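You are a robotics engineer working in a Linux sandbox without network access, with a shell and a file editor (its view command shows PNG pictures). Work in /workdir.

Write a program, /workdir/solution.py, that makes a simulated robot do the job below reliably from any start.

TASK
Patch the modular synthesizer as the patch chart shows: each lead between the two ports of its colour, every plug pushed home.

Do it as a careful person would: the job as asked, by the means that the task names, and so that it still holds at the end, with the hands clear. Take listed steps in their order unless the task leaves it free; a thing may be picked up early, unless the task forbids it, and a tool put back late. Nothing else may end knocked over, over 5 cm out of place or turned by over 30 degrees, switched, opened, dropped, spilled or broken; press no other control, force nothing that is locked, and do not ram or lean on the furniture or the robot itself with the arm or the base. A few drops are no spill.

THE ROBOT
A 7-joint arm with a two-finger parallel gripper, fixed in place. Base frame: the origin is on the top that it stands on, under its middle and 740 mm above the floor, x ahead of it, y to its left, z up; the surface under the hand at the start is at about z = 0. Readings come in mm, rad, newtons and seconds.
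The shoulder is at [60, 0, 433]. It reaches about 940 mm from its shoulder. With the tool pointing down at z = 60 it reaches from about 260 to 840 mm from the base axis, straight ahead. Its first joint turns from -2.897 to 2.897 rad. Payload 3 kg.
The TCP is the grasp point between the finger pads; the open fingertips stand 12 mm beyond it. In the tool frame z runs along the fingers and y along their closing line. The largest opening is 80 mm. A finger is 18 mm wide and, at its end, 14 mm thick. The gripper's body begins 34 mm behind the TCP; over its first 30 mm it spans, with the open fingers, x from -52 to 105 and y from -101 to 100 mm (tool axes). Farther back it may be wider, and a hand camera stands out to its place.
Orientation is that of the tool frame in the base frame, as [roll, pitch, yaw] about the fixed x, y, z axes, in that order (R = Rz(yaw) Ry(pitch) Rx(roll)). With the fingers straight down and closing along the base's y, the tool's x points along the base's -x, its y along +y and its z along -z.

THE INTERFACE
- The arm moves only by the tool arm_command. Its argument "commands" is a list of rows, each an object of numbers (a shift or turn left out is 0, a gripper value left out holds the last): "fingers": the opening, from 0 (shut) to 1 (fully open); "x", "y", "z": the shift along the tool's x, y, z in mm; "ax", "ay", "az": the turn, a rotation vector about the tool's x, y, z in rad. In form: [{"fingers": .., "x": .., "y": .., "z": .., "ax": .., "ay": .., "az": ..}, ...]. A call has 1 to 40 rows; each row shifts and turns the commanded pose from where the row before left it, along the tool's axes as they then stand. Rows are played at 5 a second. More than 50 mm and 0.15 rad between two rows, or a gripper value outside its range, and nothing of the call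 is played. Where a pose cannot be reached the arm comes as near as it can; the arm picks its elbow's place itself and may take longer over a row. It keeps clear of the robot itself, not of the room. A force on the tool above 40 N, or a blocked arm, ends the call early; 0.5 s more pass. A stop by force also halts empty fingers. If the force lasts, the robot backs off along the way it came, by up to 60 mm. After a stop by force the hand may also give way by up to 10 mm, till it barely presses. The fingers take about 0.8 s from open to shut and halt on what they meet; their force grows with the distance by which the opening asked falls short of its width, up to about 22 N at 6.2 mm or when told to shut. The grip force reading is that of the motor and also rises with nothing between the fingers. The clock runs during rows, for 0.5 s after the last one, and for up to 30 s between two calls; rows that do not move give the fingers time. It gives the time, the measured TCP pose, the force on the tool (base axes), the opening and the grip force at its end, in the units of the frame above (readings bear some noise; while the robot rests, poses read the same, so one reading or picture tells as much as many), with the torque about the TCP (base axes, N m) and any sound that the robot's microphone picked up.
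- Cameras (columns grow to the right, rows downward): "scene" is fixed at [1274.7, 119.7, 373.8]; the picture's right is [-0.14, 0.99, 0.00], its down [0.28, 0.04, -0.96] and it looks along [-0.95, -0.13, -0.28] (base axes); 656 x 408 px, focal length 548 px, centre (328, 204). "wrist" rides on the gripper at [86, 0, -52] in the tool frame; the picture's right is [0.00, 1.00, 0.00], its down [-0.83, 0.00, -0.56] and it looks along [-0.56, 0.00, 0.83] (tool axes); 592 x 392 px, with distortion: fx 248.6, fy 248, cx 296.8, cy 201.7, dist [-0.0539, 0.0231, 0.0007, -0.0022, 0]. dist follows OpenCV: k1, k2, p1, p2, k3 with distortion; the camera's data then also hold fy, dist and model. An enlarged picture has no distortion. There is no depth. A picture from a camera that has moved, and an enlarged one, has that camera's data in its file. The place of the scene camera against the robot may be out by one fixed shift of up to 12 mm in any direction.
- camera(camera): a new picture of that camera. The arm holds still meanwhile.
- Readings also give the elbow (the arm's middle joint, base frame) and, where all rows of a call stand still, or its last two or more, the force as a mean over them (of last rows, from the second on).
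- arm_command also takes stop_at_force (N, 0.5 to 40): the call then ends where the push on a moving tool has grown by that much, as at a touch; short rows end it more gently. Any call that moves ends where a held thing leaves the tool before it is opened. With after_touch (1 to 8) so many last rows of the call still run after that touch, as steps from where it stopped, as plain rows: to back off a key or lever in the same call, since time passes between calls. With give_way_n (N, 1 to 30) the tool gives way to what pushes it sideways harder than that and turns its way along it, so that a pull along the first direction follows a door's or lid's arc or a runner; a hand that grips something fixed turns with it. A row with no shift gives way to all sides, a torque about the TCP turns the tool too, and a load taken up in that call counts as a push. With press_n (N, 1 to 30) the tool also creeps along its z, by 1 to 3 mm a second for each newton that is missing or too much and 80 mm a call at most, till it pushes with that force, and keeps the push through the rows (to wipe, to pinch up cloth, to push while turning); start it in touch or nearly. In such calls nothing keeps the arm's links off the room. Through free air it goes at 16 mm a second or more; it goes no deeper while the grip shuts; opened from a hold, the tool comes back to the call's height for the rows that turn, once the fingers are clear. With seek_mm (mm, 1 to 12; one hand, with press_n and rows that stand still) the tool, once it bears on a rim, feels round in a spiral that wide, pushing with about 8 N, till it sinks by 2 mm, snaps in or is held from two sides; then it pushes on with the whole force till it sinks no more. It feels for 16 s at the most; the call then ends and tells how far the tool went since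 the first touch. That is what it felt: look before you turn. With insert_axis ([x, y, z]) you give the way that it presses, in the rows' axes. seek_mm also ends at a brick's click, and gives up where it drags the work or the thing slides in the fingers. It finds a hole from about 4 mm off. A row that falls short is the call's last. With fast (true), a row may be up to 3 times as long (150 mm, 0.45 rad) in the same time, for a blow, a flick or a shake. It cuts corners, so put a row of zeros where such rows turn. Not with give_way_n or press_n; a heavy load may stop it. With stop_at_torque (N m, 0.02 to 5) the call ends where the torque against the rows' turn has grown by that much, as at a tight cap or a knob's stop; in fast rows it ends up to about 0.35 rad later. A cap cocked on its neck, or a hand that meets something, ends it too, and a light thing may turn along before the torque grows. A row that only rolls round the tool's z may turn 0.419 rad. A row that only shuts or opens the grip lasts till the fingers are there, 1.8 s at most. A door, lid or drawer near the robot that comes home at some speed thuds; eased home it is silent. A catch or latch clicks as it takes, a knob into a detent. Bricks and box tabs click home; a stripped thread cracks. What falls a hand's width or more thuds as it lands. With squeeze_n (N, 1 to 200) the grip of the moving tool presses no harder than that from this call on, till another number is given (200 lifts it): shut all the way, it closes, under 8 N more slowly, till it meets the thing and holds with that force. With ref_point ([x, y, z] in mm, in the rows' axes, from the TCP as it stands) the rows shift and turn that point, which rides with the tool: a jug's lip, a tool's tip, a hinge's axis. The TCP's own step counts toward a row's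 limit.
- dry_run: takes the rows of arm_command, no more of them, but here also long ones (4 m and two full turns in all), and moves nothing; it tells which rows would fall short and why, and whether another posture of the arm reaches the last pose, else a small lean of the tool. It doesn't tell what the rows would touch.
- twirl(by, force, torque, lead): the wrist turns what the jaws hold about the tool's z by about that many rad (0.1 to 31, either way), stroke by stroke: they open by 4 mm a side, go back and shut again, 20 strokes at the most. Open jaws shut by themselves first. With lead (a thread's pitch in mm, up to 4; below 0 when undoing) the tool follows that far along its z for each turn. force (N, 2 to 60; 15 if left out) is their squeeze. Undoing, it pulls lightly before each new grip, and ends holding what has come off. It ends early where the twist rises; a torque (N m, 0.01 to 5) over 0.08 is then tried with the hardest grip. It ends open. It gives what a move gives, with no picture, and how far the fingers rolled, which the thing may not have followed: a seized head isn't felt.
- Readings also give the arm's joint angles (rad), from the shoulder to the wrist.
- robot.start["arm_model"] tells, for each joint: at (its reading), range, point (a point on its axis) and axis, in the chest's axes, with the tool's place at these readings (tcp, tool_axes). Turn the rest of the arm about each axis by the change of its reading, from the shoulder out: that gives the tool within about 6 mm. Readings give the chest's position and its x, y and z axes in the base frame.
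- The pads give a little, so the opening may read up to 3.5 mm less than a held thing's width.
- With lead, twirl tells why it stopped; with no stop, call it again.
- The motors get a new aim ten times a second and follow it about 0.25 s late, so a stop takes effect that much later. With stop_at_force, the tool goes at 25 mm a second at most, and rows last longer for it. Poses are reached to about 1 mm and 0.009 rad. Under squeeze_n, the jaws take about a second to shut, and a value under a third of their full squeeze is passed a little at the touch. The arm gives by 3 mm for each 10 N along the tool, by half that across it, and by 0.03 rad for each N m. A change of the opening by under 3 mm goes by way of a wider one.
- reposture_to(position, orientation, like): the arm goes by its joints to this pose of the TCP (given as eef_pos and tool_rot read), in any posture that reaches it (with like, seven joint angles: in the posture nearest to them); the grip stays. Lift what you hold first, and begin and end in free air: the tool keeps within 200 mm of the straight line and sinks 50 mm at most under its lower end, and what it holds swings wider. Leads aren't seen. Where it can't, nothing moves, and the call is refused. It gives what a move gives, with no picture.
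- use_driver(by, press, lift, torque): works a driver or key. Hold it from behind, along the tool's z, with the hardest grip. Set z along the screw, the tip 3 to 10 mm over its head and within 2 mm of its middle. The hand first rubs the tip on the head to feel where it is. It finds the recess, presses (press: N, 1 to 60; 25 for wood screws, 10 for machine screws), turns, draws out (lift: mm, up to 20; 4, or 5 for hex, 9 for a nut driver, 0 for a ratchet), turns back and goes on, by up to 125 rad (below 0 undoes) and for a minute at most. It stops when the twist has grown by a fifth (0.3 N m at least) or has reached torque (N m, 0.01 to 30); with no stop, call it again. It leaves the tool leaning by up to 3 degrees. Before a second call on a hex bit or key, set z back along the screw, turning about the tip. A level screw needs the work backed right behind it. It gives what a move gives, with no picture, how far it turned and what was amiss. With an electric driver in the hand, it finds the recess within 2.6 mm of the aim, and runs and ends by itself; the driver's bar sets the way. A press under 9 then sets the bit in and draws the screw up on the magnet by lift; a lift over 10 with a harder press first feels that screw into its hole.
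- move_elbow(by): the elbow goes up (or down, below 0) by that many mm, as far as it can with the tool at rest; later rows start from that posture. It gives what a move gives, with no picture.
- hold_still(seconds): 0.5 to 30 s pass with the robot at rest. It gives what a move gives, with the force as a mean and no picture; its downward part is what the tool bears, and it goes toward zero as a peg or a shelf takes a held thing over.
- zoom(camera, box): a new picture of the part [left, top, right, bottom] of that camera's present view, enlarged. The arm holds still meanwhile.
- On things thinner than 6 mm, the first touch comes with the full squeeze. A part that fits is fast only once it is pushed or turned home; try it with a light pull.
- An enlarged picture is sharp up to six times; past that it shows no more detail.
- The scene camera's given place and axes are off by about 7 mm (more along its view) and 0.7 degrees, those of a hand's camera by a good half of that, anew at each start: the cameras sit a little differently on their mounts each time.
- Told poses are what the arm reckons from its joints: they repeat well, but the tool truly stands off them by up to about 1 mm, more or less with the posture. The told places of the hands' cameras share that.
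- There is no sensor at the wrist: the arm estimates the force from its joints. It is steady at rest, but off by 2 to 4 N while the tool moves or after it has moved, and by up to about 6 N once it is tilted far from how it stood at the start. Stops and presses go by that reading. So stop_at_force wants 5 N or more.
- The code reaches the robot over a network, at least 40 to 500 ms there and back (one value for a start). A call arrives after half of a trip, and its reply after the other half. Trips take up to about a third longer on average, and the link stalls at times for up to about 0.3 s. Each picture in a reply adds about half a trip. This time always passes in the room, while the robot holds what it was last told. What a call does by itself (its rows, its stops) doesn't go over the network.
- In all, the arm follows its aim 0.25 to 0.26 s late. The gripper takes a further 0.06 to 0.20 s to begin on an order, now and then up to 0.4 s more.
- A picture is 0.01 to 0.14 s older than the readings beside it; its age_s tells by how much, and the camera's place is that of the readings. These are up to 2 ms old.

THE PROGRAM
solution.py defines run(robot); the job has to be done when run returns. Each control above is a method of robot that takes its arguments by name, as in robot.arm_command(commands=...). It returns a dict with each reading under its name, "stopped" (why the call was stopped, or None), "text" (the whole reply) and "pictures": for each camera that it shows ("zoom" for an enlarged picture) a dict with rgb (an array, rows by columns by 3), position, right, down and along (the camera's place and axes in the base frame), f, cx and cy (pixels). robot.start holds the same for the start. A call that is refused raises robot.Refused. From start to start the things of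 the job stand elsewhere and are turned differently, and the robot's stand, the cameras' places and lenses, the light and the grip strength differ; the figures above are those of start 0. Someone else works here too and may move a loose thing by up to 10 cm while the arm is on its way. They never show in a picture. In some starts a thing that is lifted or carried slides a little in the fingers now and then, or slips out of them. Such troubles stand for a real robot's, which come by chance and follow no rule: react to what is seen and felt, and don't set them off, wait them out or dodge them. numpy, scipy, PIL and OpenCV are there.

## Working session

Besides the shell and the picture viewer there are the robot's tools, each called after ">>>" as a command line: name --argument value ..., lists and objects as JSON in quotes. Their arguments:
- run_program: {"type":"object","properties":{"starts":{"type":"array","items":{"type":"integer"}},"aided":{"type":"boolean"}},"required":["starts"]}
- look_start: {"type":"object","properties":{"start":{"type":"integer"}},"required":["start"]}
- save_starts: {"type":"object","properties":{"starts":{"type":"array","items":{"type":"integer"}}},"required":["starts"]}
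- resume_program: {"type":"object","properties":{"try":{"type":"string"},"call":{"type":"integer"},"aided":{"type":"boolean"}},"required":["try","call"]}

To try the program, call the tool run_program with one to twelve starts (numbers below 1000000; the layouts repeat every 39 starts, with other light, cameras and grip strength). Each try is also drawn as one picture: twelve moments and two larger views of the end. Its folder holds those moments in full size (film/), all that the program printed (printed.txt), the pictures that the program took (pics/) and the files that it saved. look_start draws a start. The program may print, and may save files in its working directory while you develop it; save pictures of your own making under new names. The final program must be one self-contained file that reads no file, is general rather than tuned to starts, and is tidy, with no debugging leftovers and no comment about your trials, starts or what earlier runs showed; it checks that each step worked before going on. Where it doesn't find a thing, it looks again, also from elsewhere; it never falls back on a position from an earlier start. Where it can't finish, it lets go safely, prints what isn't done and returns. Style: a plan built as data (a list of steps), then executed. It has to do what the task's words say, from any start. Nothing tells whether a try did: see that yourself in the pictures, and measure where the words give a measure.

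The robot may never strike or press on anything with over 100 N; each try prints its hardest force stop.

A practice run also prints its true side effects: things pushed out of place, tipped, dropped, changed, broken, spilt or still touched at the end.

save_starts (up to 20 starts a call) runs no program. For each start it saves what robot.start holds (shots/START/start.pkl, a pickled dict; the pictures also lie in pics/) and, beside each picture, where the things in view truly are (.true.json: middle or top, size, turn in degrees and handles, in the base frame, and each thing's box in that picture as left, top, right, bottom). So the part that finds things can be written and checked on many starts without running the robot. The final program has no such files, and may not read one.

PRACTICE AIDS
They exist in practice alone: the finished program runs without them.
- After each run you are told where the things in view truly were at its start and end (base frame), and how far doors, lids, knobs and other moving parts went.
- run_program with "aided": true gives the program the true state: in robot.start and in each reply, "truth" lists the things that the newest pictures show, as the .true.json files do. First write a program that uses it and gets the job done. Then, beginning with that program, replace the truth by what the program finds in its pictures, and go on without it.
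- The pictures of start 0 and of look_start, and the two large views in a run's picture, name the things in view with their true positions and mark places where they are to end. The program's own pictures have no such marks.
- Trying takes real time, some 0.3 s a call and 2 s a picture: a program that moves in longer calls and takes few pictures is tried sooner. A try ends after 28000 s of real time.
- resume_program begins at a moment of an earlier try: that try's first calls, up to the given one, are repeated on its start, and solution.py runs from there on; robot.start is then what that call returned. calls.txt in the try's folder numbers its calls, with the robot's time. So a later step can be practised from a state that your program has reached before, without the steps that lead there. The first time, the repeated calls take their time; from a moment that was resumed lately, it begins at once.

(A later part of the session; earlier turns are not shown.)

```bash
cd /workdir && cat src/d_arm.py
```

```text
# ---------------------------------------------------------------- the arm

def hand_axes(heading, tilt):
    """The camera's side of the hand faces `heading`; `tilt` swings the fingers from straight down to that side."""
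    ahead = level(heading)
    return axes_from(ahead * np.sin(tilt) - UP * np.cos(tilt), ahead * np.cos(tilt) + UP * np.sin(tilt))


def heading_of(hand):
    return azimuth(hand.axes[:, 1]) + np.pi / 2


def tilt_of(hand):
    return np.arctan2(hand.axes[:, 2] @ level(heading_of(hand)), -hand.axes[2, 2])


def hub_for(hand, swing=0.0, tilted=False):
    """A pose above this one and above everything on the table, where the arm is at ease."""
    axes = hand_axes(heading_of(hand) + swing, np.clip(tilt_of(hand), -0.85, 0.85) if tilted else 0)
    wrist = (hand.at - axes[:, 2] * WRIST_LENGTH) * [1, 1, 0]
    outwards = np.clip(np.linalg.norm(wrist), 400, 660) - np.linalg.norm(wrist)
    return Pose(hand.at + unit(wrist) * outwards, axes).at_height(HUB_HEIGHT)


def hubs_for(hand):
    """Hubs with their costs; the others are for when the wrist can't reach the first."""
    return [(abs(swing) / 2 + tilted / 4, hub_for(hand, swing, tilted))
            for swing in (0, -0.8, 0.8) for tilted in (False, True)]


def poses_along(path, step):
    """Even steps from the path's first pose through the others, the first left out."""
    poses = []
    for start, goal in zip(path, path[1:]):
        angle = np.linalg.norm(turn_of(goal.axes @ start.axes.T))
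        count = np.ceil(max(np.linalg.norm(goal.at - start.at) / step, angle / min(0.14, step / 180), 1))
        poses += [between(start, goal, share) for share in np.arange(1, count + 1) / count]
    return poses


def excess(amount, scale):
    """A cost that is 0 up to an amount of 0 and 1 at `scale`."""
    return (np.maximum(amount, 0) / scale) ** 2


class Linkage:
    """The arm's joints. It works on many postures at once, one in each row."""

    # Balls round the links. Each is a blend of upper arm, elbow, wrist and flange,
    # shifts along the elbow's and the wrist's axis, and a radius.
    BALLS = np.array([[1, 0, 0, 0, 0, 0, 70], [0, 1, 0, 0, -55, 0, 80], [0, 1, 0, 0, 55, 0, 80],
                      [0, 0.7, 0.3, 0, 0, 0, 65], [0, 0.45, 0.55, 0, 0, 45, 65], [0, 0.2, 0.8, 0, 0, 75, 50],
                      [0, 0, 1, 0, 0, 75, 58], [0, 0, 1, 0, 0, 0, 58], [0, 0, 0.5, 0.5, 0, 0, 60]])

    def __init__(self, start):
        model = {name: np.array(value) for name, value in start["arm_model"].items()}
        self.zero, self.limits, self.axes = model["at"], model["range"], model["axis"]
        self.limits[3, 0] = STRAIGHT_ELBOW
        self.points = model["point"] + start["chest position"]
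        self.tool = Pose(model["tcp"] + start["chest position"], model["tool_axes"].T)
        self.skews = np.cross(np.eye(3), (self.axes / np.linalg.norm(self.axes, axis=1, keepdims=True))[:, None])

    def forward(self, joints):
        """The tool's place and axes, and each joint's point and axis."""
        angles = (joints - self.zero)[..., None, None]
        turns = np.eye(3) + np.sin(angles) * self.skews + (1 - np.cos(angles)) * (self.skews @ self.skews)
        axes, shift = np.tile(np.eye(3), (len(joints), 1, 1)), np.zeros((len(joints), 3))
        points, directions = [], []
        for k in range(7):
            points.append(axes @ self.points[k] + shift)
            directions.append(axes @ self.axes[k])
            axes = axes @ turns[:, k]
            shift = points[-1] - axes @ self.points[k]
        return axes @ self.tool.at + shift, axes @ self.tool.axes, np.stack(points, 1), np.stack(directions, 1)

    def pose_at(self, posture):
        return Pose(*(part[0] for part in self.forward(posture[None])[:2]))

    def towards(self, joints, goal, most=np.inf):
        """The least change of the joints towards the goal, and how far off they were."""
        at, axes, points, directions = self.forward(joints)
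        jacobian = np.concatenate([np.cross(directions, at[:, None] - points) / 300, directions], -1)
        swing = goal.axes @ axes.transpose(0, 2, 1)
        miss = np.column_stack([(goal.at - at) / 300, (swing - swing.transpose(0, 2, 1))[:, [2, 0, 1], [1, 2, 0]] / 2])
        size = np.linalg.norm(miss, axis=1)
        miss = miss * np.minimum(1, most / (size + 1e-9))[:, None]
        weights = np.linalg.solve(jacobian.transpose(0, 2, 1) @ jacobian + 1e-4 * np.eye(6), miss[..., None])
        return joints + (jacobian @ weights)[..., 0], size

    def postures(self, goal):
        """Postures that reach the goal, with the elbow in various places."""
        joints = np.array([[azimuth(goal.at) + swing, lean, -swing, 2.1, 0, 1, wrist] for swing, lean, wrist in
                           itertools.product(np.linspace(-1.5, 1.5, 9), (-0.5, 0.2, 0.9), (-3, -0.8, 1.4))])
        for _ in range(25):
            joints, miss = self.towards(joints, goal, most=0.3)
        joints = joints[((self.forward(joints)[1] * goal.axes).sum((1, 2)) > 2.9) & (miss < 0.003)]
        flipped = joints * [1, -1, 1, 1, 1, 1, 1] + [np.pi, 0, np.pi, 0, 0, 0, 0]  # the shoulder turned round
        joints, distinct = wrapped(np.vstack([joints, flipped]), self.limits.mean(1) - np.pi), []
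        for posture in joints[self.margins(joints) > 0.1]:
            if all(np.abs(posture - other).max() > 0.22 for other in distinct):
                distinct.append(posture)
        return np.reshape(distinct, (-1, 7))

    def margins(self, joints):
        return np.minimum(joints - self.limits[:, 0], self.limits[:, 1] - joints).min(-1)

    def follow(self, joints, path):
        """The joints at each step of the path, as the arm would move them."""
        track = [joints]
        for pose in poses_along(path, 35):
            track.append(self.towards(track[-1], pose)[0])
        return np.array(track)

    def strain(self, track, room, from_here=False):
        """For each posture: about 0 where the track is easy, more near limits and obstacles, infinite past them.

        A track that begins where the arm stands may be as tight as it is there.
        """
        _, _, points, directions = self.forward(track.reshape(-1, 7))
        balls = self.BALLS[:, :4] @ points[:, [2, 3, 5, 6]] + self.BALLS[:, 4:6] @ directions[:, [3, 5]]
        radii = self.BALLS[:, 6]
        gaps = room.gaps(balls) - radii
        for side in (-75, 75):  # the shoulder's housing
            housing = self.points[0] + side * directions[:, None, 1]
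            gaps[:, 5:] = np.minimum(gaps[:, 5:], np.linalg.norm(balls[:, 5:] - housing, axis=-1) - radii[5:] - 80)
        gaps, margins = gaps.min(1).reshape(track.shape[:2]), self.margins(track)
        gap, margin, jump = gaps.min(0), margins.min(0), np.abs(np.diff(track, axis=0)).max((0, 2))
        elbow = points[:, 3, 2].reshape(track.shape[:2]).min(0)
        cost = excess(50 - gap, 25) + excess(0.35 - margin, 0.15) + excess(jump - 0.3, 0.15) + excess(700 - elbow, 200)
        clear = (gap > 5) | from_here & (gap > gaps[0] - 2)
        within = (margin > 0.06) | from_here & (margin > margins[0] - 0.01)
        return np.where(clear & within & (jump < 0.7), cost, np.inf)

    def strays(self, postures):
        """The joints on the way through these postures, and how far the tool is from a straight line at each."""
        track = np.vstack([np.linspace(a, b, 36 // (len(postures) - 1)) for a, b in zip(postures, postures[1:])])
        places = self.forward(track)[0]
        return track, places - np.linspace(places[0], places[-1], len(track))

    def ways_between(self, start, goal):
        """Lists of postures to stop at on the way, lest the tool swing far out or the upper arm lean far back."""
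        if np.linalg.norm(self.strays([start, goal])[1], axis=1).max() < 80:
            yield []
        else:
            even, (low, high) = np.linspace(start, goal, 4)[1:3].ravel(), np.tile(self.limits.T, 2)
            bounds = np.minimum(low + 0.1, even - 0.01), np.maximum(high - 0.1, even + 0.01)
            fit = least_squares(lambda x: np.r_[self.strays([start, x[:7], x[7:], goal])[1].ravel() / 200, x - even],
                                even, bounds=bounds, max_nfev=12)
            yield [fit.x[:7], fit.x[7:]]
        midway = (start + goal) / 2
        yield [midway - 0.7 * np.array([0, midway[1], 0, abs(midway[1]), 0, 0, 0])]


class Arm:
    """Moves, fingers and the wrist camera."""

    def __init__(self, robot):
        self.robot, self.state = robot, robot.start
        self.linkage = Linkage(robot.start)
        self.mount = self.pose.inverse() @ View(robot.start["pictures"]["wrist"]).told
        self.correction = np.zeros(6)
        self.pops = self.snaps = 0  # how often a plug was heard coming out or falling, and going home

    @property
    def pose(self):
        axes = Rotation.from_euler("xyz", self.state["tool_rot"]).as_matrix()
        return Pose(np.array(self.state["eef_pos"], float), axes)

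    @property
    def joints(self):
        return np.array([self.state["joint angles"]], float)

    @property
    def opening(self):
        return self.state["gripper_width"]

    def heard(self, sound):
        return any("heard" in line and sound in line for line in self.state["text"].splitlines())

    def note(self, reply):
        """Keep the readings of a move; tells why it was stopped, if it was."""
        self.state = reply
        self.pops += self.heard("pop") or self.heard("thud")
        self.snaps += self.heard("snap")
        return reply["stopped"]

    def command(self, rows, **options):
        return self.note(self.robot.arm_command(commands=rows, **options))

    def steer(self, goals, step, opening=None, **options):
        """Send the rows that lead through the goals; tells why they were stopped, if they were."""
        poses = [self.pose] + poses_along([self.pose, *goals], step)
        expected = self.linkage.follow(self.joints, [self.pose, *goals])[-1, 0]  #DEV
        moves = [a.inverse() @ b for a, b in zip(poses, poses[1:])]
        rows = [dict(zip(("x", "y", "z", "ax", "ay", "az"), np.r_[move.at, turn_of(move.axes)].tolist()))
                for move in moves]
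        if opening is not None:
            rows[0]["fingers"] = opening / 80
        for first in range(0, len(rows), 40):
            if self.command(rows[first:first + 40], **options):
                trace("STOP", self.state["stopped"][:90], self.pose.at, "left", goals[-1].at - self.pose.at, self.state["ft_force"])  #DEV
                return self.state["stopped"]
        trace("  move", goals[-1].at.round(), len(rows), "miss %.1f" % self.miss(goals[-1]), "F %.0f" % np.linalg.norm(self.state["ft_force"]), self.joints[0], "dq %.2f" % np.abs(expected - self.joints[0]).max())  #DEV
        return None

    def miss(self, goal):
        offset = self.pose.inverse() @ goal
        return max(np.linalg.norm(offset.at), np.linalg.norm(turn_of(offset.axes)) * 100)

    def move(self, *goals, step=45, opening=None):
        stopped = self.steer(goals, step, opening)
        if not stopped and 3 < self.miss(goals[-1]) < 15:
            stopped = self.steer(goals[-1:], 10)
        if stopped or self.miss(goals[-1]) > 8:
            raise Setback(f"a move was stopped ({stopped})" if stopped else "a pose is out of reach")

    def feel(self, *goals, force, step=20):
        """Go slowly through the goals; tells whether nothing held the hand back by that force."""
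        return not self.steer(goals, step, stop_at_force=force)

    def strain(self, path, room):
        """The strain of going through these poses from where the arm stands."""
        return self.linkage.strain(self.linkage.follow(self.joints, [self.pose, *path]), room, from_here=True)[0]

    def back_from_here(self, path):
        """The path's poses from the one that the hand is nearest to back to the first."""
        return path[np.argmin([np.linalg.norm(pose.at - self.pose.at) for pose in path])::-1]

    def skim(self, path):
        """Go through the poses among the leads. If one catches on the hand, go back the same way and try higher up."""
        poses = [self.pose, *poses_along([self.pose, *path], 18)]
        for _ in range(3):
            free = self.feel(*poses[1:], force=6)
            if self.miss(poses[-1]) < 20:
                return
            if free:
                raise Setback("a pose is out of reach")
            trace("CAUGHT")  #DEV
            passed = self.back_from_here(poses)
            way_back = passed[1:7] or passed
            self.feel(*way_back, force=8)
            poses = poses[max(len(passed) - 7, 0):]
            poses = [poses[0], *(pose.shifted(UP * 30) for pose in poses)]
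        raise Setback("a lead kept holding the hand back")

    def reposture(self, pose, like, halvings=2):
        """Go to the pose by the joints, in halves if the robot finds no way at once; tells whether it got there."""
        angles = Rotation.from_matrix(pose.axes).as_euler("xyz")
        try:
            reply = self.robot.reposture_to(position=pose.at.tolist(), orientation=angles.tolist(), like=like.tolist())
        except self.robot.Refused:
            trace("  refused", self.joints[0], like, halvings)  #DEV
            midway = (self.joints[0] + like) / 2
            stop = self.linkage.pose_at(midway)
            return (halvings > 0 and stop.at[2] > ABOVE_LEADS + 40
                    and self.reposture(stop, midway, halvings - 1) and self.reposture(pose, like, halvings - 1))
        stopped = self.note(reply)
        trace("  reposture", like, self.joints[0] - like, self.state["stopped"], self.pose.at - pose.at)  #DEV
        if stopped:
            raise Setback(f"a move was stopped ({stopped})")
        return True

    def prepare(self, first, rest, room):
        """Go to the hub that a path begins with, in the posture that makes it easiest; tells whether there is one.

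        The path comes in two parts: up to its hardest pose, and the rest.
        """
        linkage, hub, path = self.linkage, first[0], first + rest
        postures = linkage.follow(linkage.postures(first[-1]), first[::-1])[-1]
        strays = [np.linalg.norm(linkage.strays([self.joints[0], posture])[1], axis=1).max() for posture in postures]
        costs = linkage.strain(linkage.follow(postures, path), room) + 0.7 + (np.minimum(strays, 200) / 120) ** 2
        trace("  prepare", self.strain(path, room), np.sort(costs)[:3], np.isfinite(costs).sum())  #DEV
        for k in np.argsort(costs)[:8]:
            if not costs[k] < self.strain(path, room):
                break
            for stops in linkage.ways_between(self.joints[0], postures[k]):
                track = linkage.strays([self.joints[0], *stops, postures[k]])[0]
                strain = linkage.strain(track[:, None], room, from_here=True)[0]
                poses = [linkage.pose_at(stop) for stop in stops]
                if (costs[k] + strain / 2 < self.strain(path, room)
                        and all(pose.at[2] > ABOVE_LEADS + 40 for pose in poses)
                        and all(map(self.reposture, poses + [hub], stops + [postures[k]]))):
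                    return True
        reachable = np.isfinite(self.strain(path, room))
        if reachable:
            self.move(hub)
        return reachable

    def fingers(self, opening):
        self.command([{"fingers": opening / 80}])

    def lean_down(self, *depths):
        """Shift the arm's aim down by each depth in turn."""
        self.command([dict(zip("xyz", map(float, -self.pose.axes[2] * depth))) for depth in depths])

    def press_down(self, force, seek):
        """Creep down, feel that far round for a hole and push into it; tells whether it sank and whether it snapped."""
        stopped = self.command([{}] * 3, press_n=force, seek_mm=seek, insert_axis=(-self.pose.axes[2]).tolist())
        trace("press", force, seek, self.state["stopped"], [l for l in self.state["text"].split("\n") if "heard" in l or "touch" in l], self.opening, self.state["ft_force"])  #DEV
        snapped = self.heard("snap")
        if not stopped:  # the arm still pushes
            self.lean_down(-max(self.state["ft_force"][2], 0) / 4)
        return snapped or "sank" in (stopped or ""), snapped

    def looking(self, eye, heading, pitch=0.0):
        """The hand pose that puts the camera at `eye`, looking down or by `pitch` towards the heading."""
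        along = self.mount.axes[:, 2]
        axes = hand_axes(heading, pitch - np.arctan2(along[0], along[2]))
        return Pose(np.asarray(eye, float) - axes @ self.mount.at, axes)

    def look(self):
        return View(self.robot.camera(camera="wrist")["pictures"]["wrist"], self.correction)

    def look_between_fingers(self, spot):
        """An enlarged view of a tool-frame spot, and the hand's pose when it was taken."""
        lens = View(self.robot.start["pictures"]["wrist"])
        lens.pose = self.mount
        size = np.array(lens.rgb.shape[1::-1], float)
        half = size / 6
        middle = np.clip(lens.project(spot)[0], half, size - half)
        reply = self.robot.zoom(camera="wrist", box=np.r_[middle - half, middle + half].tolist())
        view = View(reply["pictures"]["zoom"], self.correction)
        return view, view.told @ self.mount.inverse()
```

```bash
cd /workdir && cat src/e_plan.py
```

```text
# ---------------------------------------------------------------- room for the hand

def box_surface(low, high, spacing):
    ticks = [np.linspace(a, b, int(np.ceil((b - a) / spacing)) + 1) for a, b in zip(low, high)]
    points = np.array(list(itertools.product(*ticks)))
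    return points[(np.isclose(points, low) | np.isclose(points, high)).any(1)]


def box_distance(points, low, high):
    low, high = np.asarray(low), np.asarray(high)
    beyond = [np.maximum(low[..., k] - points[..., k], points[..., k] - high[..., k]) for k in range(3)]
    return np.sqrt(sum(np.maximum(b, 0) ** 2 for b in beyond)) + np.minimum(np.max(beyond, axis=0), 0)


def from_hands(points, hands, boxes):
    """For each pose of the hand, how far each point is from the nearest of these boxes on it."""
    local = np.array([hand.local(points) for hand in hands], np.float32)
    return np.min([box_distance(local, low, high) for low, high in boxes.astype(np.float32)], axis=0)


def brushing(cable, hands):
    """For each pose: about how many of the cable's points the hand touches or has between its fingers."""
    return np.clip(1 - from_hands(cable, hands, SPAN_BOXES) / 7, 0, 1.5).sum(1)


def beads(spots, height, radius):
    """Upright rods as balls: rows of x, y, z and radius."""
    return np.reshape([[*(spot + UP * z), radius] for spot in spots for z in np.linspace(0, height, 6)], (-1, 4))


BODY_POINTS = np.vstack([box_surface(low, high, 14 if high[2] > -100 else 45) for low, high in BODY_BOXES])
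FINGER_POINTS = np.vstack([box_surface(low, high, 9) for low, high in FINGER_BOXES])


class Room:
    """What the hand and the arm have to keep clear of: blocks and rigid balls, and, if they can, cables."""

    def __init__(self, bench, panel, chart, floor, filled=(), cables=()):
        self.bench, self.panel, base = bench, panel, Pose(np.zeros(3), np.eye(3))
        blocks = [(base, [-2000, -2000, -100], [2000, 2000, floor]), *((base, *box) for box in STAND_BOXES),
                  (panel, CASE_LOW, CASE_HIGH), *((panel, *box) for box in CHEEK_BOXES),
                  (bench, SHELF_LOW, SHELF_HIGH), (chart, CARD_LOW, CARD_HIGH)]
        self.blocks = [(frame, low, high) for frame, low, high in blocks if frame]
        self.cables = np.vstack([np.zeros((0, 3)), *cables])
        if panel:
            self.jacks = [panel.place(jack_spot(port)) for port in filled]
            self.balls = np.vstack([beads(panel.place(knob_spots()), KNOB_HEIGHT - 6, KNOB_RADIUS),
                                    beads(self.jacks, BARREL_LENGTH - 3, BARREL_RADIUS),
                                    beads(self.jacks, BODY_LENGTH - 4, RELIEF_RADII[1])])

    def gaps(self, points):
        """The distance of each point from the nearest block."""
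        return np.min([box_distance(frame.local(points), low, high) for frame, low, high in self.blocks], axis=0)

    def settled(self, plug):
        """The plug resting on what lies under it, if it was measured to do nearly that."""
        radii = np.array([TIP_RADIUS, BARREL_RADIUS, BARREL_RADIUS]) * np.linalg.norm(plug.axis[:2])
        gap = self.gaps(plug.front - np.outer([-TIP_LENGTH, 0, BARREL_LENGTH], plug.axis) - np.outer(radii, UP)).min()
        return Plug(plug.front - UP * gap, plug.axis) if -4 < gap < 2.5 else plug

    def crowding(self, hands):
        """For each pose: 0 with ample room, more as it gets tight, infinite if the hand touches a rigid thing."""
        fingers, body = (np.minimum(self.gaps(np.array([hand.place(points) for hand in hands])).min(1),
                                    (from_hands(self.balls[:, :3], hands, boxes) - self.balls[:, 3]).min(1))
                         for points, boxes in ((FINGER_POINTS, SPAN_BOXES[-1:]), (BODY_POINTS, BODY_BOXES)))
        cost = excess(14 - body, 5) + excess(5 - fingers, 5) + brushing(self.cables, hands) / 14
        return np.where((fingers > 0.5) & (body > 2), cost, np.inf)

    def crowding_along(self, path):
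        return self.crowding([pose for pose in poses_along(path, 40) if pose.at[2] < 290] or path[-1:]).max()

    def snagging(self, tips):
        """The cost of an upright plug's tip going through these places, where it might hook a cable or pin it down."""
        swept = np.vstack([np.linspace(start, end, 12) for start, end in zip(tips, tips[1:])])
        near = self.cables[np.linalg.norm(self.cables - tips[-1], axis=1) < 130]
        return np.clip(1.5 - distances(near, swept + UP * TIP_LENGTH / 2).min(1) / 10, 0, 1).sum() / 1.5


# ---------------------------------------------------------------- grips and routes

Grip = namedtuple("Grip", "cost plug hand held")
Route = namedtuple("Route", "grip side descent lift carry leaving")

# Angles in degrees between plug and fingers, with their costs. Above 0 the tip points to the camera's side.
SLANTS = {36: 0.4, 40: 0.1, 43: 0, 48: 0.1, 54: 0.4, 60: 1, -45: 3, -54: 2.7, -62: 2.4, -72: 2, -84: 2}
# Angles in degrees from the synthesizer's front at which a lead's free end may be laid, with their costs.
TRAILS = {0: 0, -15: 0.3, 15: 0.3, -30: 0.8, 30: 0.8, -45: 1.8, 45: 1.8, -60: 3, 60: 3}
# Heights of the tip as it arrives above the jack, with their costs: over the cables, or under them.
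ARRIVALS = {25: 0, 7: 0.6, 70: 0.8}


def held_plug(slant, depth):
    """A plug in the tool frame, at `slant` to the fingers, whose corner reaches `depth` past its axis."""
    axis = np.array([np.sin(abs(slant)), np.cos(slant)])
    point = FINGER_CORNER * [-1, 1] - depth * np.array([-axis[1], axis[0]])
    enters, leaves = (-FINGER_CORNER[0] - point[0]) / axis[0], np.min((FINGER_CORNER - point) / axis)
    x, z = point + axis * ((enters + leaves) / 2 + GRIP_SPOT)
    return Plug(np.array([x * np.sign(slant), 0, z]), np.array([np.sin(slant), 0, np.cos(slant)]))


def hand_holding(held, plug, side):
    """The hand pose at which `held` coincides with `plug`, the hand leaning out to `side` of it."""
    return Pose(plug.front, axes_from(plug.axis, side)) @ Pose(held.front, axes_from(held.axis, -UP)).inverse()


def hand_over(held, spot, side):
    """The hand pose at which the held plug stands upright with its tip at the spot."""
    return hand_holding(held, Plug(spot + UP * TIP_LENGTH, -UP), side)


def before(hand, by):
    """The pose on the way down to a grip."""
    return hand.shifted(unit(UP - hand.axes[:, 2]) * by)


def grips_for(plug, cable, room, neighbours):
    """Ways to take hold of a loose plug: rolled round it, or askew, so that the pads turn it as they shut.

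    A hand that pushes the plug's own cable moves the plug, so that costs as much as touching other leads.
    """
    upper, spot = unit(UP - plug.axis * plug.axis[2] + 1e-6), plug.front - plug.axis * GRIP_SPOT
    if abs(plug.axis[2]) > 0.8:
        stances = [(roll, 0, 0) for roll in range(-180, 180, 20)]
    else:
        stances = [(roll, skew, (roll / 40) ** 2 + (skew / 14) ** 2)
                   for roll in (0, -12, 12, -25, 25) for skew in (0, -12, 12, -22, 22)]
    cables = np.vstack([cable[np.linalg.norm(cable - spot, axis=1) > 28],
                        room.cables[np.linalg.norm(room.cables - spot, axis=1) < 50]])
    barrels = np.reshape([other.front - other.axis * back for other in neighbours for back in range(2, 30, 5)], (-1, 3))
    depths, grips = np.array([10.5, 9, 7, 5.2, 4.2, 3.4]), []
    for (slant, penalty), (roll, skew, awkwardness) in itertools.product(SLANTS.items(), stances):
        axis = turn(upper * np.radians(skew)) @ plug.axis
        helds = [held_plug(np.radians(slant), depth) for depth in depths]
        turned, side = Plug(spot + axis * GRIP_SPOT, axis), turn(axis * np.radians(roll)) @ upper
        hands = [hand_holding(held, turned, side) for held in helds]
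        costs = room.crowding(hands) + (depths[0] - depths) / 5
        best = np.argmin(costs)
        descent = [before(hands[best], by) for by in (0, 12, 25, 45)]
        gap = from_hands(barrels, descent, SPAN_BOXES).min(initial=99) - BARREL_RADIUS
        touching = brushing(cables, descent).max() + excess(2.5 - gap, 1)
        grips.append(Grip(costs[best] + penalty + awkwardness + touching, plug, hands[best], helds[best]))
    return grips


def likeness(grip, routes):
    """About how many of the routes have this grip."""
    return sum(np.exp(-np.linalg.norm(grip.hand.axes - route.grip.hand.axes) / 0.5) for route in routes)


def swing_between(start, goal):
    return wrapped(heading_of(goal) - heading_of(start))


def arrivals(start, jack, direction, room):
    """The tip's last places on its way from `start`, coming in from that direction, with their costs."""
    for height, cost in ARRIVALS.items():
        tips = [jack + direction * out + UP * (height + higher) for out, higher in ((65, 20), (30, 3), (0, 0))]
        yield cost + room.snagging([start, *tips, jack]), tips


def free_carries(jack, side, room, partner):
    """Paths for a lead's first plug: set the hanging end down, then draw the plug to above the jack."""
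    for (angle, cost), reach, swing in itertools.product(TRAILS.items(), (205, 170), (0, -0.6, 0.6, -1.2, 1.2)):
        trail, first_side = turn(UP * np.radians(angle)) @ -room.panel.axes[:, 1], turn(UP * swing) @ side
        if max(trail @ side, trail @ first_side) > 0.35 or not 290 < np.linalg.norm((jack + trail * 150)[:2]) < 740:
            continue
        landing = jack + trail * reach
        drop = (room.gaps(landing + UP * 20) - 20).clip(0, PANEL_HEIGHT - MAT_THICKNESS)
        start = landing + first_side * 55 - UP * drop
        crossed = distances(room.jacks, np.linspace(jack, landing, 12)).min(1)
        cost += excess(45 - crossed, 22).sum() + (205 - reach) / 60 + abs(swing) * 0.7
        # The hand pushes the cable away from its own side; if that is to the back, the cable drags the free end along.
        cost += excess(trail @ side + 0.5, 0.4) + excess(-side @ room.panel.axes[:, 1], 0.3)
        # A cable that is bowed away from a partner jack in the row ahead would later flop over the jacks between them.
        bow = np.cross(trail, -side)[2] * np.sign((partner - jack) @ room.panel.axes[:, 0])
        cost += min(excess(0.3 - bow, 0.17), 12) * ((jack - partner) @ room.panel.axes[:, 1] > ROW_PITCH / 2)
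        cost += excess(MAT_FRONT + 45 - room.bench.local([landing, start])[:, 1].min(), 25)
        for extra, tips in arrivals(start + UP * 120, jack, unit((start - jack) * [1, 1, 0]), room):
            # The higher the plug arrives, the nearer to the case its cable drags the free end.
            rest = room.panel.local(jack + trail * min(175 - 1.2 * (tips[-1] - jack)[2], 145))
            extra += excess(65 - box_distance(rest, CASE_LOW, CASE_HIGH), 10)
            sides = [turn(UP * swing * share) @ side for share in (1, 1, 0.3, 0.1, 0)]
            yield cost + extra, list(zip([start + UP * 180, start + UP * 120, *tips], sides))


def tethered_carries(plug, jack, side, room, anchor):
    """Paths for a lead's second plug, within the cable's reach of the first."""
    forwards, start = -room.panel.axes[:, 1], tip_of(plug)
    for swing, out, height in itertools.product((0, -0.9, 0.9), (0, 60), (50, 130)):
        direction = turn(UP * swing) @ side
        stage = jack + direction * 85 + forwards * out + UP * height
        span = np.linalg.norm(stage + UP * TIP_LENGTH - anchor)
        cost = abs(swing) / 3 + out / 100 + height / 200 + excess(span - 0.8 * CABLE_LENGTH, 15)
        cost += room.snagging([start + UP * 35, (start + stage) / 2 + UP * height / 2, stage])
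        for extra, tips in arrivals(stage, jack, direction, room):
            yield cost + extra, [(tip, side) for tip in (stage, *tips)]


def eased(hand):
    """The pose, tipped outwards if the wrist is so near to the robot's shoulder that the elbow would fold too far."""
    wrist = hand.place([0, 0, -WRIST_LENGTH])
    lean = np.clip((400 - np.linalg.norm(wrist[:2])) / 150, 0, 0.5) * np.clip((wrist[2] - 275) / 30, 0, 1)
    return Pose(hand.at, turn(np.cross(UP, level(azimuth(hand.at))) * lean) @ hand.axes)


def ways_out(hand, room):
    """From a thing that was let go to a hub, with their costs; the hand turns only once it is above the leads."""
    back = hand.shifted(-hand.axes[:, 2] * 45)
    clears = ((0, hand.shifted(-hand.axes[:, 2] * 100)), (0.2, back.shifted(UP * 40)))
    ways = [(cost + extra, [back, eased(clear), eased(clear.at_height(max(clear.at[2], ABOVE_LEADS))), hub])
            for (cost, hub), (extra, clear) in itertools.product(hubs_for(hand), clears)]
    return [(cost + room.crowding_along(way), way) for cost, way in ways]


def ways_in(hand, room):
    """From a hub down to a grip, with their costs; the last pose but one is for a last look at the plug."""
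    near = before(hand, 70)
    above = near.at_height(max(near.at[2] + 20, 220)).at
    ways = [(cost, [hub, eased(Pose(above, between(near, hub).axes)), eased(near), hand])
            for cost, hub in hubs_for(hand)]
    descending = room.crowding([before(hand, by) for by in (12, 22, 35, 50)]).max()
    return [(cost + max(room.crowding_along(way[:3]), descending), way) for cost, way in ways]


def ways_down(hand, room):
    """From wherever the hand is to places just above the mat, with their costs."""
    for x, share in itertools.product(range(-150, 151, 50), (1, 0.5, 0)):
        place = room.panel.place([x, -150, MAT_THICKNESS + 35 - PANEL_HEIGHT])
        goal = Pose(place, hand_axes(heading_of(hand), tilt_of(hand) * share))
        way = [hand.at_height(max(hand.at[2], ABOVE_LEADS)), goal.at_height(ABOVE_LEADS), goal]
        yield np.linalg.norm(goal.at - hand.at) / 50 + room.crowding_along(way), way


class Planner:
    """A best-first search for the way to grip a plug and bring it to the jack.

    `partner` is the jack for the lead's other end, which is in if `tethered`. Routes like the `failed` ones cost more.
    Each stage checks one more part of a route and yields what may follow, with the least that it can cost.
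    The arm's joints are followed outwards from the seated plug, for each posture that reaches it.
    """

    def __init__(self, linkage, room, jack, partner, tethered, failed):
        self.linkage, self.room, self.jack = linkage, room, jack
        self.partner, self.tethered, self.failed = partner, tethered, failed
        self.sides = [turn(UP * angle) @ room.panel.axes[:, 1] for angle in np.radians(np.arange(0, 360, 10))]
        self.slants, self.crowdings, self.stances = set(), {}, {}

    def best_route(self, grips):
        order, queue = itertools.count(), []
        costs = [grip.cost + 5 * likeness(grip, self.failed) for grip in grips]
        found = [(cost, partial(self.take, cost, grip)) for grip, cost in zip(grips, costs)]
        count = -1  #DEV
        for _ in range(2500):
            count += 1  #DEV
            for cost, stage in found:
                if np.isfinite(cost):
                    heapq.heappush(queue, (cost, next(order), stage))
            if not queue:
                break
            cost, _, stage = heapq.heappop(queue)
            if isinstance(stage, Route):
                trace("route", "slant %.0f" % np.degrees(np.arctan2(stage.grip.held.axis[0], stage.grip.held.axis[2])), "skew %.0f" % np.degrees(stage.grip.plug.axis @ stage.grip.hand.axes[:, 1]), "lean %.0f" % np.degrees(wrapped(azimuth(stage.side) - azimuth(self.room.panel.axes[:, 1]))), "cost %.1f grip %.1f" % (cost, stage.grip.cost), "n", count, "via", *[((p.place(tip_of(stage.grip.held)) - self.jack) @ self.room.panel.axes).round() for p in (stage.carry[-4], stage.carry[-2])])  #DEV
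                return stage
            found = stage()
        trace("route none", count, len(grips))  #DEV
        return None

    def strains(self, postures, path):
        track = self.linkage.follow(postures, path)
        return 0.6 * self.linkage.strain(track, self.room), track[-1]

    def take(self, cost, grip):
        """Check the way to the grip. A first plug needs only the best grip of each slant."""
        if tuple(grip.held.axis) in self.slants:
            return
        postures = self.linkage.postures(grip.hand)
        if len(postures):
            extra, descent = cheapest((extra + self.strains(postures, way[::-1])[0].min(), way)
                                      for extra, way in ways_in(grip.hand, self.room))
            yield cost + extra, partial(self.lean, cost + extra, grip, descent)

    def lean(self, cost, grip, descent):
        """Choose the side that the hand leans to at the jack."""
        slant = tuple(grip.held.axis)
        if slant in self.slants:
            return
        if not self.tethered:
            self.slants.add(slant)
        hands = [hand_over(grip.held, self.jack - UP * TIP_LENGTH, side) for side in self.sides]
        if tuple(grip.held.front) not in self.crowdings:
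            self.crowdings[tuple(grip.held.front)] = self.room.crowding(hands)
        for side, seated, crowding in zip(self.sides, hands, self.crowdings[tuple(grip.held.front)]):
            total = cost + crowding + (swing_between(grip.hand, seated) / (1.2 if self.tethered else 4)) ** 2
            over_a_plug = (distances(self.room.jacks, self.jack + side * ROW_PITCH) < 22).any()
            total += 20 * over_a_plug
            total += sum(1.5 * np.exp(-np.linalg.norm(side - route.side) / 0.4) for route in self.failed)
            yield total, partial(self.seat, total, Route(grip, side, descent, [], None, [seated]))

    def seat(self, cost, route):
        """Check the way out from the jack, and choose the carry."""
        (seated,), stance = route.leaving, tuple(np.r_[route.grip.held.axis, route.side])
        if stance not in self.stances:
            postures, ways = self.linkage.postures(seated), ways_out(seated, self.room)
            strains = np.array([extra + self.strains(postures, [seated] + way)[0] for extra, way in ways])
            easy = np.isfinite(strains).any(0)
            self.stances[stance] = postures[easy], strains.min(0)[easy], [ways[k][1] for k in strains.argmin(0)[easy]]
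        postures, strains, exits = self.stances[stance]
        carries_for = partial(tethered_carries, route.grip.plug) if self.tethered else free_carries
        carries = carries_for(self.jack, route.side, self.room, self.partner)
        for extra, places in sorted(carries, key=lambda carry: carry[0])[:12] if len(postures) else []:
            costs = cost + extra + strains
            yield costs.min(), partial(self.carry, costs, route, places, postures, exits)

    def carry(self, costs, route, places, postures, exits):
        """Check the carry, and choose the hub that the arm comes from."""
        hand, carry = route.grip.hand, [hand_over(route.grip.held, tip, side) for tip, side in places]
        if self.tethered:
            lifted = hand.shifted(UP * 35 + unit((self.partner - route.grip.plug.front) * [1, 1, 0] + 1e-6) * 8)
            carry = [lifted, between(lifted, carry[0]).at_height(max(carry[0].at[2], lifted.at[2]))] + carry
        crowding = self.room.crowding_along(carry)
        if not np.isfinite(crowding):
            return
        strains, postures = self.strains(postures, route.leaving + carry[::-1])
        costs = costs + crowding + strains / 2
        if not self.tethered:
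            hub, above = route.descent[:2]
            lift = [hand.shifted(UP * 40), Pose(hand.at, above.axes).at_height(200), hub]
            starts = [(extra, [hub], route._replace(lift=lift, carry=[hub] + carry))
                      for extra, hub in hubs_for(carry[0])]
        else:
            starts = [(0, route.descent, route._replace(carry=carry))]
            starts += [(0.5, way, route._replace(carry=carry, descent=way)) for _, way in ways_in(hand, self.room)]
        for extra, way, whole in starts:
            yield costs.min() + extra, partial(self.begin, costs + extra, whole, postures, exits, way + carry[:1])

    def begin(self, costs, route, postures, exits, way):
        """Check the way from the hub, then the whole path forwards, as the joints don't quite retrace their track."""
        strains, postures = self.strains(postures, way[::-1])
        costs = costs + strains / 2
        for k in np.argsort(costs)[:3]:
            whole = route._replace(leaving=route.leaving + exits[k])
            path = (whole.carry if whole.lift else whole.descent + whole.carry) + whole.leaving
            if np.isfinite(costs[k]):
                yield costs[k] + excess(self.strains(postures[k:k + 1], path)[0][0] - 2, 1.5), whole


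def lengths_along(cable, start):
    """About how much cable there is from `start` to each of its points."""
    spans = distances(np.vstack([start, cable]), np.vstack([start, cable]))
    lengths = dijkstra(np.where(spans < 28, spans, 0), indices=0)
    return np.where(np.isfinite(lengths), lengths, spans[0])[1:]


def clear_place(room, origin):
    """A place just above the mat in front of `origin`, with few leads near the way out to it."""
    x = np.clip(room.panel.local(origin)[0] * 0.7, -110, 110)
    places = room.panel.place([[x + aside, -175, MAT_THICKNESS + 16 - PANEL_HEIGHT] for aside in range(-90, 91, 15)])
    ways = [np.linspace(place, place + unit((origin - place) * [1, 1, 0] + 1e-6) * 60, 6) for place in places]
    costs = [np.clip(1.5 - distances(room.cables, way).min(1) / 24, 0, 1).sum() / 8 for way in ways]
    radii = np.linalg.norm(places[:, :2], axis=1)
    awkwardness = np.linspace(-1.5, 1.5, len(places)) ** 2 + excess(400 - radii, 30) + excess(radii - 680, 30)
    return places[np.argmin(costs + awkwardness)]


def pinches_for(cable, spot, room, misses):
    """The cable's points, each with a pose to pinch it there, best first: near the spot, with room, square to it."""
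    pieces = connected_components(distances(cable, cable) < 20)[1]
    pinches, lengths, barrels = [], lengths_along(cable, spot), [jack + UP * 25 for jack in room.jacks]
    for k in np.unique(cable // 14, axis=0, return_index=True)[1]:
        shunned = (distances(barrels, cable[k]) < 35).any() or (distances(misses, cable[k]) < 18).any()
        if shunned or (pieces == pieces[k]).sum() < 8:
            continue
        apart = np.linalg.norm(cable - cable[k], axis=1)
        at = cable[apart < 14].mean(0)
        direction = np.linalg.svd(cable[apart < 14] - at)[2][0]
        at = at + UP * max(FINGER_CORNER[1] + 6 - room.gaps(at + UP * 5), 0)
        others = room.cables[np.linalg.norm(room.cables - at, axis=1) < 50]
        for swing, tilt in itertools.product(np.arange(8) * np.pi / 4, (0, -0.6, 0.6, -1.1, 1.1)):
            hand = eased(Pose(at, hand_axes(azimuth(direction) + swing, tilt)))
            _, across, along = np.abs(direction @ hand.axes)
            if across < 0.4 and along < 0.8:
                cost = lengths[k] / 12 + 6 * across + 3 * along + abs(tilt) + brushing(cable[apart > 25], [hand])[0] / 8
                cost += brushing(others, [hand])[0] + room.crowding([hand, before(hand, 20)]).max()
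                pinches.append((cost, k, hand))
    return [pinch[1:] for pinch in sorted(pinches, key=lambda pinch: pinch[0]) if np.isfinite(pinch[0])]


def shifts_for(cable, spot, tethers, wish, room, misses):
    """Ways down to pinch a lead near the spot, each with a path towards `wish`, as far as its tethers allow.

    A tether is the top of a seated plug, with the slack from there to each of the cable's points.
    A lead with one plug in is lifted and swung round that plug, so that its free end points away from it.
    """
    for k, hand in pinches_for(cable, spot, room, misses)[:40]:
        heading, goal, swings = heading_of(hand), wish, [0]
        for top, slack in tethers:
            goal = top + (goal - top) * np.clip(0.85 * slack[k] / np.linalg.norm(goal - top), 0.1, 1)
        height = max(hand.at[2], goal[2], room.panel.at[2] + (50 if tethers else 110))
        over = np.r_[((hand.at + goal) / 2 if tethers else goal + room.panel.axes[:, 1] * 70)[:2], height]
        if len(tethers) == 1:
            near = np.linalg.norm(cable - cable[k], axis=1) < 20
            onwards = np.sign((slack[near] - slack[near].mean()) @ cable[near] @ hand.axes[:, 0])
            swings = wrapped(azimuth(goal - top) - azimuth(onwards * level(heading))) * np.array([0.9, 0.45])
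            over = top + unit(level(azimuth(over - top)) + 0.45 * UP) * np.linalg.norm(goal - top)
        descents = [way for cost, way in sorted(ways_in(hand, room), key=lambda way: way[0]) if np.isfinite(cost)]
        for swing in swings:
            midway = Pose(over, hand_axes(heading + swing / 2, tilt_of(hand) / 3))
            path = [eased(pose) for pose in (hand.at_height(height), midway, Pose(goal, hand_axes(heading + swing, 0)))]
            if np.isfinite(room.crowding_along([hand] + path)):
                yield from ((descent, path) for descent in descents)
```

```bash
cd /workdir && sed -n 1,290p src/f_job.py
```

```text
# ---------------------------------------------------------------- the job

Step = namedtuple("Step", "action arguments")
TRIES_PER_ROUND, TIME_LIMIT = 5, 2700

# Views of the panel: the camera's place in the panel's frame, and its swing and pitch towards the back.
CHART_VIEWS = (((90, -70, 300), 0.25, 0.65), ((0, -20, 330), 0, 0.75), ((-90, -70, 300), -0.25, 0.65))
JACK_VIEWS = (((-130, -110, 270), -0.3, 0.15), ((0, -160, 290), 0, 0.15), ((130, -110, 270), 0.3, 0.15),
              ((0, -60, 290), 0, 0))
PLUG_VIEWS = (((130, -130, 190), 0.3, 0.55), ((45, -170, 160), 0, 0.75), ((-45, -170, 160), 0, 0.75),
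              ((-130, -130, 190), -0.3, 0.55), ((-60, -50, 270), 0, 0.1), ((60, -50, 270), 0, 0.1))


class Job:
    """What is known of the scene, and the actions that the plan's steps name."""

    def __init__(self, robot):
        self.arm = Arm(robot)
        self.panel = self.pattern = self.chart = self.gains = None
        self.bench = None      # where the panel first stood, square to the mat and the shelf
        self.biases = [np.zeros(3)]  # by how much the seated plugs seemed to be off their jacks
        self.patch = {}        # colour -> its two ports
        self.filled = {}       # port -> how many pops had been heard when its plug was last known to be home
        self.standing = {}     # port -> how far above home a plug seems to stand that wasn't heard to snap in
        self.cables = {}       # colour -> points on that lead, as far as the last look showed it
        self.whereabouts = {}  # colour -> where its loose plugs are expected
        self.failed = defaultdict(list)  # port -> routes that didn't work
        self.misses = defaultdict(list)  # colour -> where a pinch didn't catch that lead
        self.fumbles = Counter()         # colour -> how often its plug wasn't caught, as the lead lies now
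        self.shifts = Counter()          # colour -> how often it was to be laid anew; poorer grips will do then
        self.clearings = Counter()       # port -> how often another lead was to be moved off it
        self.pushes = Counter()          # port -> how often its standing plug was pushed without a snap
        self.surveys = 0                 # how often the survey was begun
        self.inspected = False           # whether all ports were looked at since a lead was last touched

    def jack(self, port):
        return self.panel.place(jack_spot(port))

    def anchors(self, colour):
        return [self.jack(port) for port in self.patch[colour] if port in self.filled]

    def tops(self, colour):
        return [anchor + UP * BODY_LENGTH for anchor in self.anchors(colour)]

    def stands_in(self, port):
        return self.standing.get(port, np.inf) < TIP_LENGTH - 4

    @property
    def backwards(self):
        return azimuth(self.panel.axes[:, 1])

    @property
    def table(self):
        return self.panel.at[2] - PANEL_HEIGHT if self.panel else 0.0

    def room(self, but=None):
        cables = [points for colour, points in self.cables.items() if colour != but]
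        return Room(self.bench, self.panel, self.chart, self.table + MAT_THICKNESS, self.filled, cables)

    def in_free_air(self, points):
        """Which points lie where a lead can be."""
        gaps = Room(self.bench, self.panel, self.chart, self.table).gaps(points)
        return (gaps > 0.5) & (points[..., 2] < self.panel.at[2] + 170) & (self.chart.local(points)[..., 2] > 8)

    # -- looking

    def look_from(self, poses):
        """A view from each of the poses that is in reach; the arm comes and goes by way of a hub."""
        arm, views = self.arm, []
        first, last = (end if end.at[2] > HUB_HEIGHT else hub_for(end, tilted=True) for end in (poses[0], poses[-1]))
        if not arm.prepare([first, poses[0]], [*poses[1:], last], self.room()):
            return [view for pose in poses for view in self.look_from([pose])] if len(poses) > 1 else []
        for pose in poses:
            arm.move(pose, opening=0)
            views.append(arm.look())
        arm.move(last)
        return views

    def look_at_panel(self, places, shift=(0, 0, 0)):
        """Views from these places, each given with its swing and pitch, and all shifted by so much."""
        views = self.look_from([self.arm.looking(self.panel.place(np.add(eye, shift)), self.backwards + swing, pitch)
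                                for eye, swing, pitch in places])
        if len(views) < min(len(places), 3):
            raise Setback("too few views are in reach")
        return views

    def look_over(self, *spots):
        """Each colour's silhouettes in views along a zigzag from the first spot to the last; also takes stock."""
        local = self.panel.local(spots)
        on_mat = local[0, 1] < -60
        y, height, pitch, nearest = (max(local[0, 1], -150) - 25, 215, 0.3, 330) if on_mat else (-20, 275, 0.05, 365)
        xs = np.arange(-400, 400, 10)
        lines = self.panel.place([[[x, y - out, 0] for x in xs] for out in (0, 75, 200)])
        radii = np.linalg.norm(lines[..., :2], axis=-1)
        xs = xs[(radii[:2].min(0) > nearest) & (radii.max(0) < 740)]
        low = np.clip(local[:, 0].min() - 70, xs.min(), xs.max() - 150)
        high = np.clip(local[:, 0].max() + 70, low + 150, xs.max())
        xs = np.linspace(low, high, max(int(round((high - low) / 85)) + 1, 3))
        xs = xs[::-1] if self.panel.local(self.arm.pose.at)[0] > xs.mean() else xs
        return self.take_stock(self.look_at_panel([((x, y - 75 * odd, height + 15 * odd), 0, pitch + 0.2 * odd)
                                                   for x, odd in zip(xs, itertools.cycle((0, 1)))]))

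    def take_stock(self, views):
        """Note where the panel stands, where the cables run and, if the views are clear, which ports are filled."""
        panel, spots = follow_panel(views, self.panel, self.pattern), [jack_spot(port) for port in PORTS]
        if np.linalg.norm(panel.place(spots) - self.panel.place(spots), axis=1).max() > 1.8:
            trace("MOVED", self.panel.local(panel.at), np.degrees(azimuth(panel.axes[:, 0] @ self.panel.axes)))  #DEV
            self.panel = panel
        silhouettes = {colour: [Silhouette(view, colour, self.gains) for view in views] for colour in self.patch}
        for colour, ports in self.patch.items():
            self.cables[colour] = find_cable(silhouettes[colour], self.in_free_air)
            rises = [rise_in(silhouettes[colour], self.jack(port)) for port in ports]
            if any(r != np.inf for r in rises) or any(p in self.filled for p in ports): trace("rises", colour, *[r if r is None else round(r, 1) for r in rises])  #DEV
            for port, rise in zip(ports, rises):
                if rise is not None:
                    self.revise(colour, port, rise)
        return silhouettes

    def revise(self, colour, port, rise):
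        """A plug snaps going home and pops coming out. Without those sounds, it takes two pushes or two looks."""
        known = self.filled.get(port)
        if rise < 1.2 and (known is not None or self.pushes[port] > 1):
            self.filled[port] = self.arm.pops
        elif known is None or known < self.arm.pops:
            if known is not None: trace("UNFILLED", colour, port, rise)  #DEV
            self.standing[port] = rise
            if self.filled.pop(port, None) is not None:
                self.whereabouts[colour] = self.jack(port)
        elif rise == np.inf:
            trace("DOUBT", colour, port)  #DEV
            self.filled[port] = -1

    def loose_end(self, colour):
        """Where the last look showed the free end of a lead that has one plug in, or the middle of any other."""
        cable, tops = self.cables[colour], self.tops(colour)
        if len(cable) < 8:
            return self.whereabouts.get(colour, self.panel.place([0, -130, 0]))
        pieces = connected_components(distances(cable, cable) < 50)[1]
        cable = cable[pieces == np.argmax(np.bincount(pieces))]  # the others are specks of that colour elsewhere
        if len(tops) == 1:
            return cable[np.argmax(lengths_along(cable, tops[0]))]
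        return np.median(cable, axis=0)

    # -- survey

    def find_panel(self, pictures):
        """Find the panel roughly in these pictures, or else by swivelling the hand; then look at it from above."""
        arm = self.arm
        matches = [(0.0, None)] + [match_panel(View(picture)) for picture in pictures]
        arm.move(arm.pose.at_height(max(arm.pose.at[2], HUB_HEIGHT)), opening=0)
        for swing, tilt in ((0, 0), (-0.9, 0.3), (0.9, 0.3), (0, 0.6)):
            if max(score for score, _ in matches) < 0.66:
                pose = Pose(arm.pose.at, hand_axes(azimuth(arm.pose.at) + np.pi + swing, tilt))
                matches += map(match_panel, self.look_from([pose.at_height(HUB_HEIGHT + 50)]))
        score, panel = max(matches, key=lambda match: match[0])
        trace("match", [m[0] for m in matches], panel and panel.at)  #DEV
        if score < 0.55:
            raise Setback("the synthesizer wasn't found")
        self.bench = self.panel = panel
        views = self.look_from([arm.looking(panel.place([0, -40, 330]), azimuth(panel.at) + np.pi)])
        for score, panel in map(match_panel, views):
            trace("match", score, panel and panel.at)  #DEV
            if score > 0.6:
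                self.bench = self.panel = panel
        return views

    def survey(self):
        """Measure the panel and the camera's mount, and read the chart; each new try looks from other places."""
        arm, aside, back = self.arm, 25 * np.sin(2.2 * self.surveys), 10 * self.surveys
        self.bench = self.panel = self.chart = None
        self.surveys += 1
        overhead = self.find_panel(arm.robot.start["pictures"].values() if self.surveys % 2 else [])
        ahead = self.look_at_panel(CHART_VIEWS, (aside, -back, 0))
        down = self.look_at_panel(JACK_VIEWS, (aside, 0, 0))
        self.panel = align_jacks(down, self.panel)
        for reach in (14, 8, 4):
            self.panel, arm.correction = adjust_panel(overhead + ahead + down, self.panel, arm.correction, reach)
        self.bench, self.gains, self.pattern = self.panel, white_gains(down, self.panel), panel_print(down, self.panel)
        face, readings = find_chart(ahead, self.panel), []
        for view in ahead:
            with contextlib.suppress(Setback):
                readings.append(read_chart(view, face, self.gains))
        if not readings or any(patch != readings[0][0] for patch, _ in readings):
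            raise Setback("the chart couldn't be read")
        self.patch, self.chart = readings[0]
        self.take_stock(down)
        self.whereabouts = {colour: self.loose_end(colour) for colour in self.patch}

    # -- one plug

    def search(self, colour, port):
        """The lead's loose plugs and the views of them: first where they are expected, then all round the case."""
        def wanted(points):
            free = [np.linalg.norm(points - anchor - UP * 18, axis=-1) > 22 for anchor in self.anchors(colour)]
            return np.all([self.in_free_air(points), *free], axis=0)

        looked, places = [], [self.panel.place([x, y, 0]) for y in (-130, 0) for x in (0, -170, 170)]
        for _ in range(4):
            looked.append(self.whereabouts[colour])
            silhouettes = self.look_over(looked[-1], self.jack(port))[colour]
            if port in self.filled or self.stands_in(port):
                return [], silhouettes
            plugs = [self.room().settled(plug) for plug in find_plugs(silhouettes, wanted)]
            if plugs:
                self.whereabouts[colour] = np.mean([middle_of(plug) for plug in plugs], axis=0)
                break
            self.whereabouts[colour] = self.loose_end(colour)
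            if distances(looked, self.whereabouts[colour]).min() < 40:
                if len(self.cables[colour]) > 25 and len(looked) > 1:
                    break
                self.whereabouts[colour] = places[np.argmax(distances(places, looked).min(1).clip(0, 120))]
        return plugs, silhouettes

    def pick(self, colour, grip, descent, silhouettes):
        """Go down to the plug, check from close by that it is still there, and shut the fingers on its barrel."""
        arm, plug, hand = self.arm, grip.plug, grip.hand
        arm.move(*descent[1:-1], opening=OPENING)
        nearest = sorted(silhouettes, key=lambda silhouette: np.linalg.norm(silhouette.view.pose.at - plug.front))[:3]
        closeup = Silhouette(arm.look(), colour, self.gains)
        closer, shares = fit_plug(nearest + [closeup], plug)
        trace("pick", colour, self.panel.local(plug.front), plug.axis @ self.panel.axes, "refit", closer.front - plug.front, shares, "held", grip.held.front)  #DEV
        # The fingers or the cable may hide much of the plug from so near; then its colour has to show where it was.
        shift = np.linalg.norm(closer.front - plug.front)
        in_place = shift < 2 and (closeup.inset(plug.front - np.outer([4, 10, 16, 22], plug.axis)) > 1).sum() >= 3
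        if not (shares[-1] > 0.5 and shift < 8 or in_place):
            raise Setback(f"the {colour} plug isn't where it was seen")
        closer = self.room().settled(closer) if shares[-1] > 0.5 else plug
        planned, seen = (Pose(front, axes_from(axis, hand.axes[:, 1])) for front, axis in (plug, closer))
        hand = seen @ planned.inverse() @ hand
        arm.move(before(hand, 28), step=25)
        if not arm.feel(hand, force=12, step=5) and not arm.feel(hand, force=10, step=3) and arm.miss(hand) > 2.5:
            raise Setback(f"something lay in the hand's way to the {colour} plug")
        snapshot(self, "grip")  #DEV
        arm.fingers(0)
        trace("grip", arm.opening, arm.pose.at - hand.at)  #DEV
        if not 8.7 < arm.opening < 12:
            raise Setback(f"the fingers missed the {colour} plug's barrel")

    def check_hold(self, colour):
        if self.arm.opening < 7:
            raise Setback(f"the {colour} plug slipped out of the fingers")

    def measure(self, colour, nominal, last, pressed):
        """The plug in the tool frame; as it was last, if a lead or the case hides it."""
        self.check_hold(colour)
        seen, score = fit_held(*self.arm.look_between_fingers(nominal.front - nominal.axis * 8), nominal, pressed)
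        return seen if score > 0.36 else last

    def insert(self, colour, jack, route, room):
        """Feel for the jack and push the plug in.

        Further tries aim nearer and farther, the way that the camera judges worst.
        """
        arm, nominal, side = self.arm, route.grip.held, route.side
        jack, held = jack + np.median(self.biases, axis=0), nominal
        for attempt, offset in enumerate((-0.4, -0.4, -4.5, 4)):
            held, aim = self.measure(colour, nominal, held, attempt > 0), jack + side * offset
            if held.axis @ nominal.axis < 0.96 or np.isinf(room.crowding([hand_over(held, aim - UP * 8, side)])[0]):
                raise Setback(f"the {colour} plug has slid too far in the fingers")
            arm.move(hand_over(held, aim + UP * 7, side), step=12)
            arm.move(hand_over(held, aim + UP * 2.5, side), step=8)
            snapshot(self, "aim")  #DEV
            sank, snapped = arm.press_down(11, 4.5)
            height = arm.pose.at[2]
            if sank and not snapped:
                _, snapped = arm.press_down(18, 1)
            self.check_hold(colour)
            off = arm.pose.place(held.front) - jack
            trace("seek", off @ self.panel.axes, snapped, "bias", np.median(self.biases, axis=0) @ self.panel.axes)  #DEV
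            if snapped:
                self.biases.append(np.median(self.biases, axis=0) + (off * [1, 1, 0]).clip(-1.5, 1.5))
                return
            firm = height - arm.pose.at[2] < 3  # a plug that had tipped over in the fingers would have gone on tipping
            if sank and firm and 0 < off[2] < 7:
                return self.push_again(colour, jack, route, off[2])
            astray = np.linalg.norm((off - side * offset)[:2]) > 9 or off[2] < -4  # the panel isn't where it was
            held = self.measure(colour, nominal, held, True)
            stands = arm.pose.carry(held)
            off = stands.front - jack
            trace("stands", off @ self.panel.axes, stands.axis)  #DEV
            if sank and -3 < off[2] < 9.5 and np.linalg.norm(off[:2]) < 6 and stands.axis[2] < -0.97:
                return self.push_again(colour, jack, route, off[2])
            arm.move(arm.pose.shifted(UP * max(TIP_LENGTH + 9 - off[2], 9)), step=12)
            if astray:
                break
        raise Setback(f"the {colour} plug didn't find its jack")

    def push_again(self, colour, jack, route, rise):
        """Take a new, unstrained grip of a plug that stands about `rise` above home, and push."""
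        arm, nominal = self.arm, route.grip.held
```

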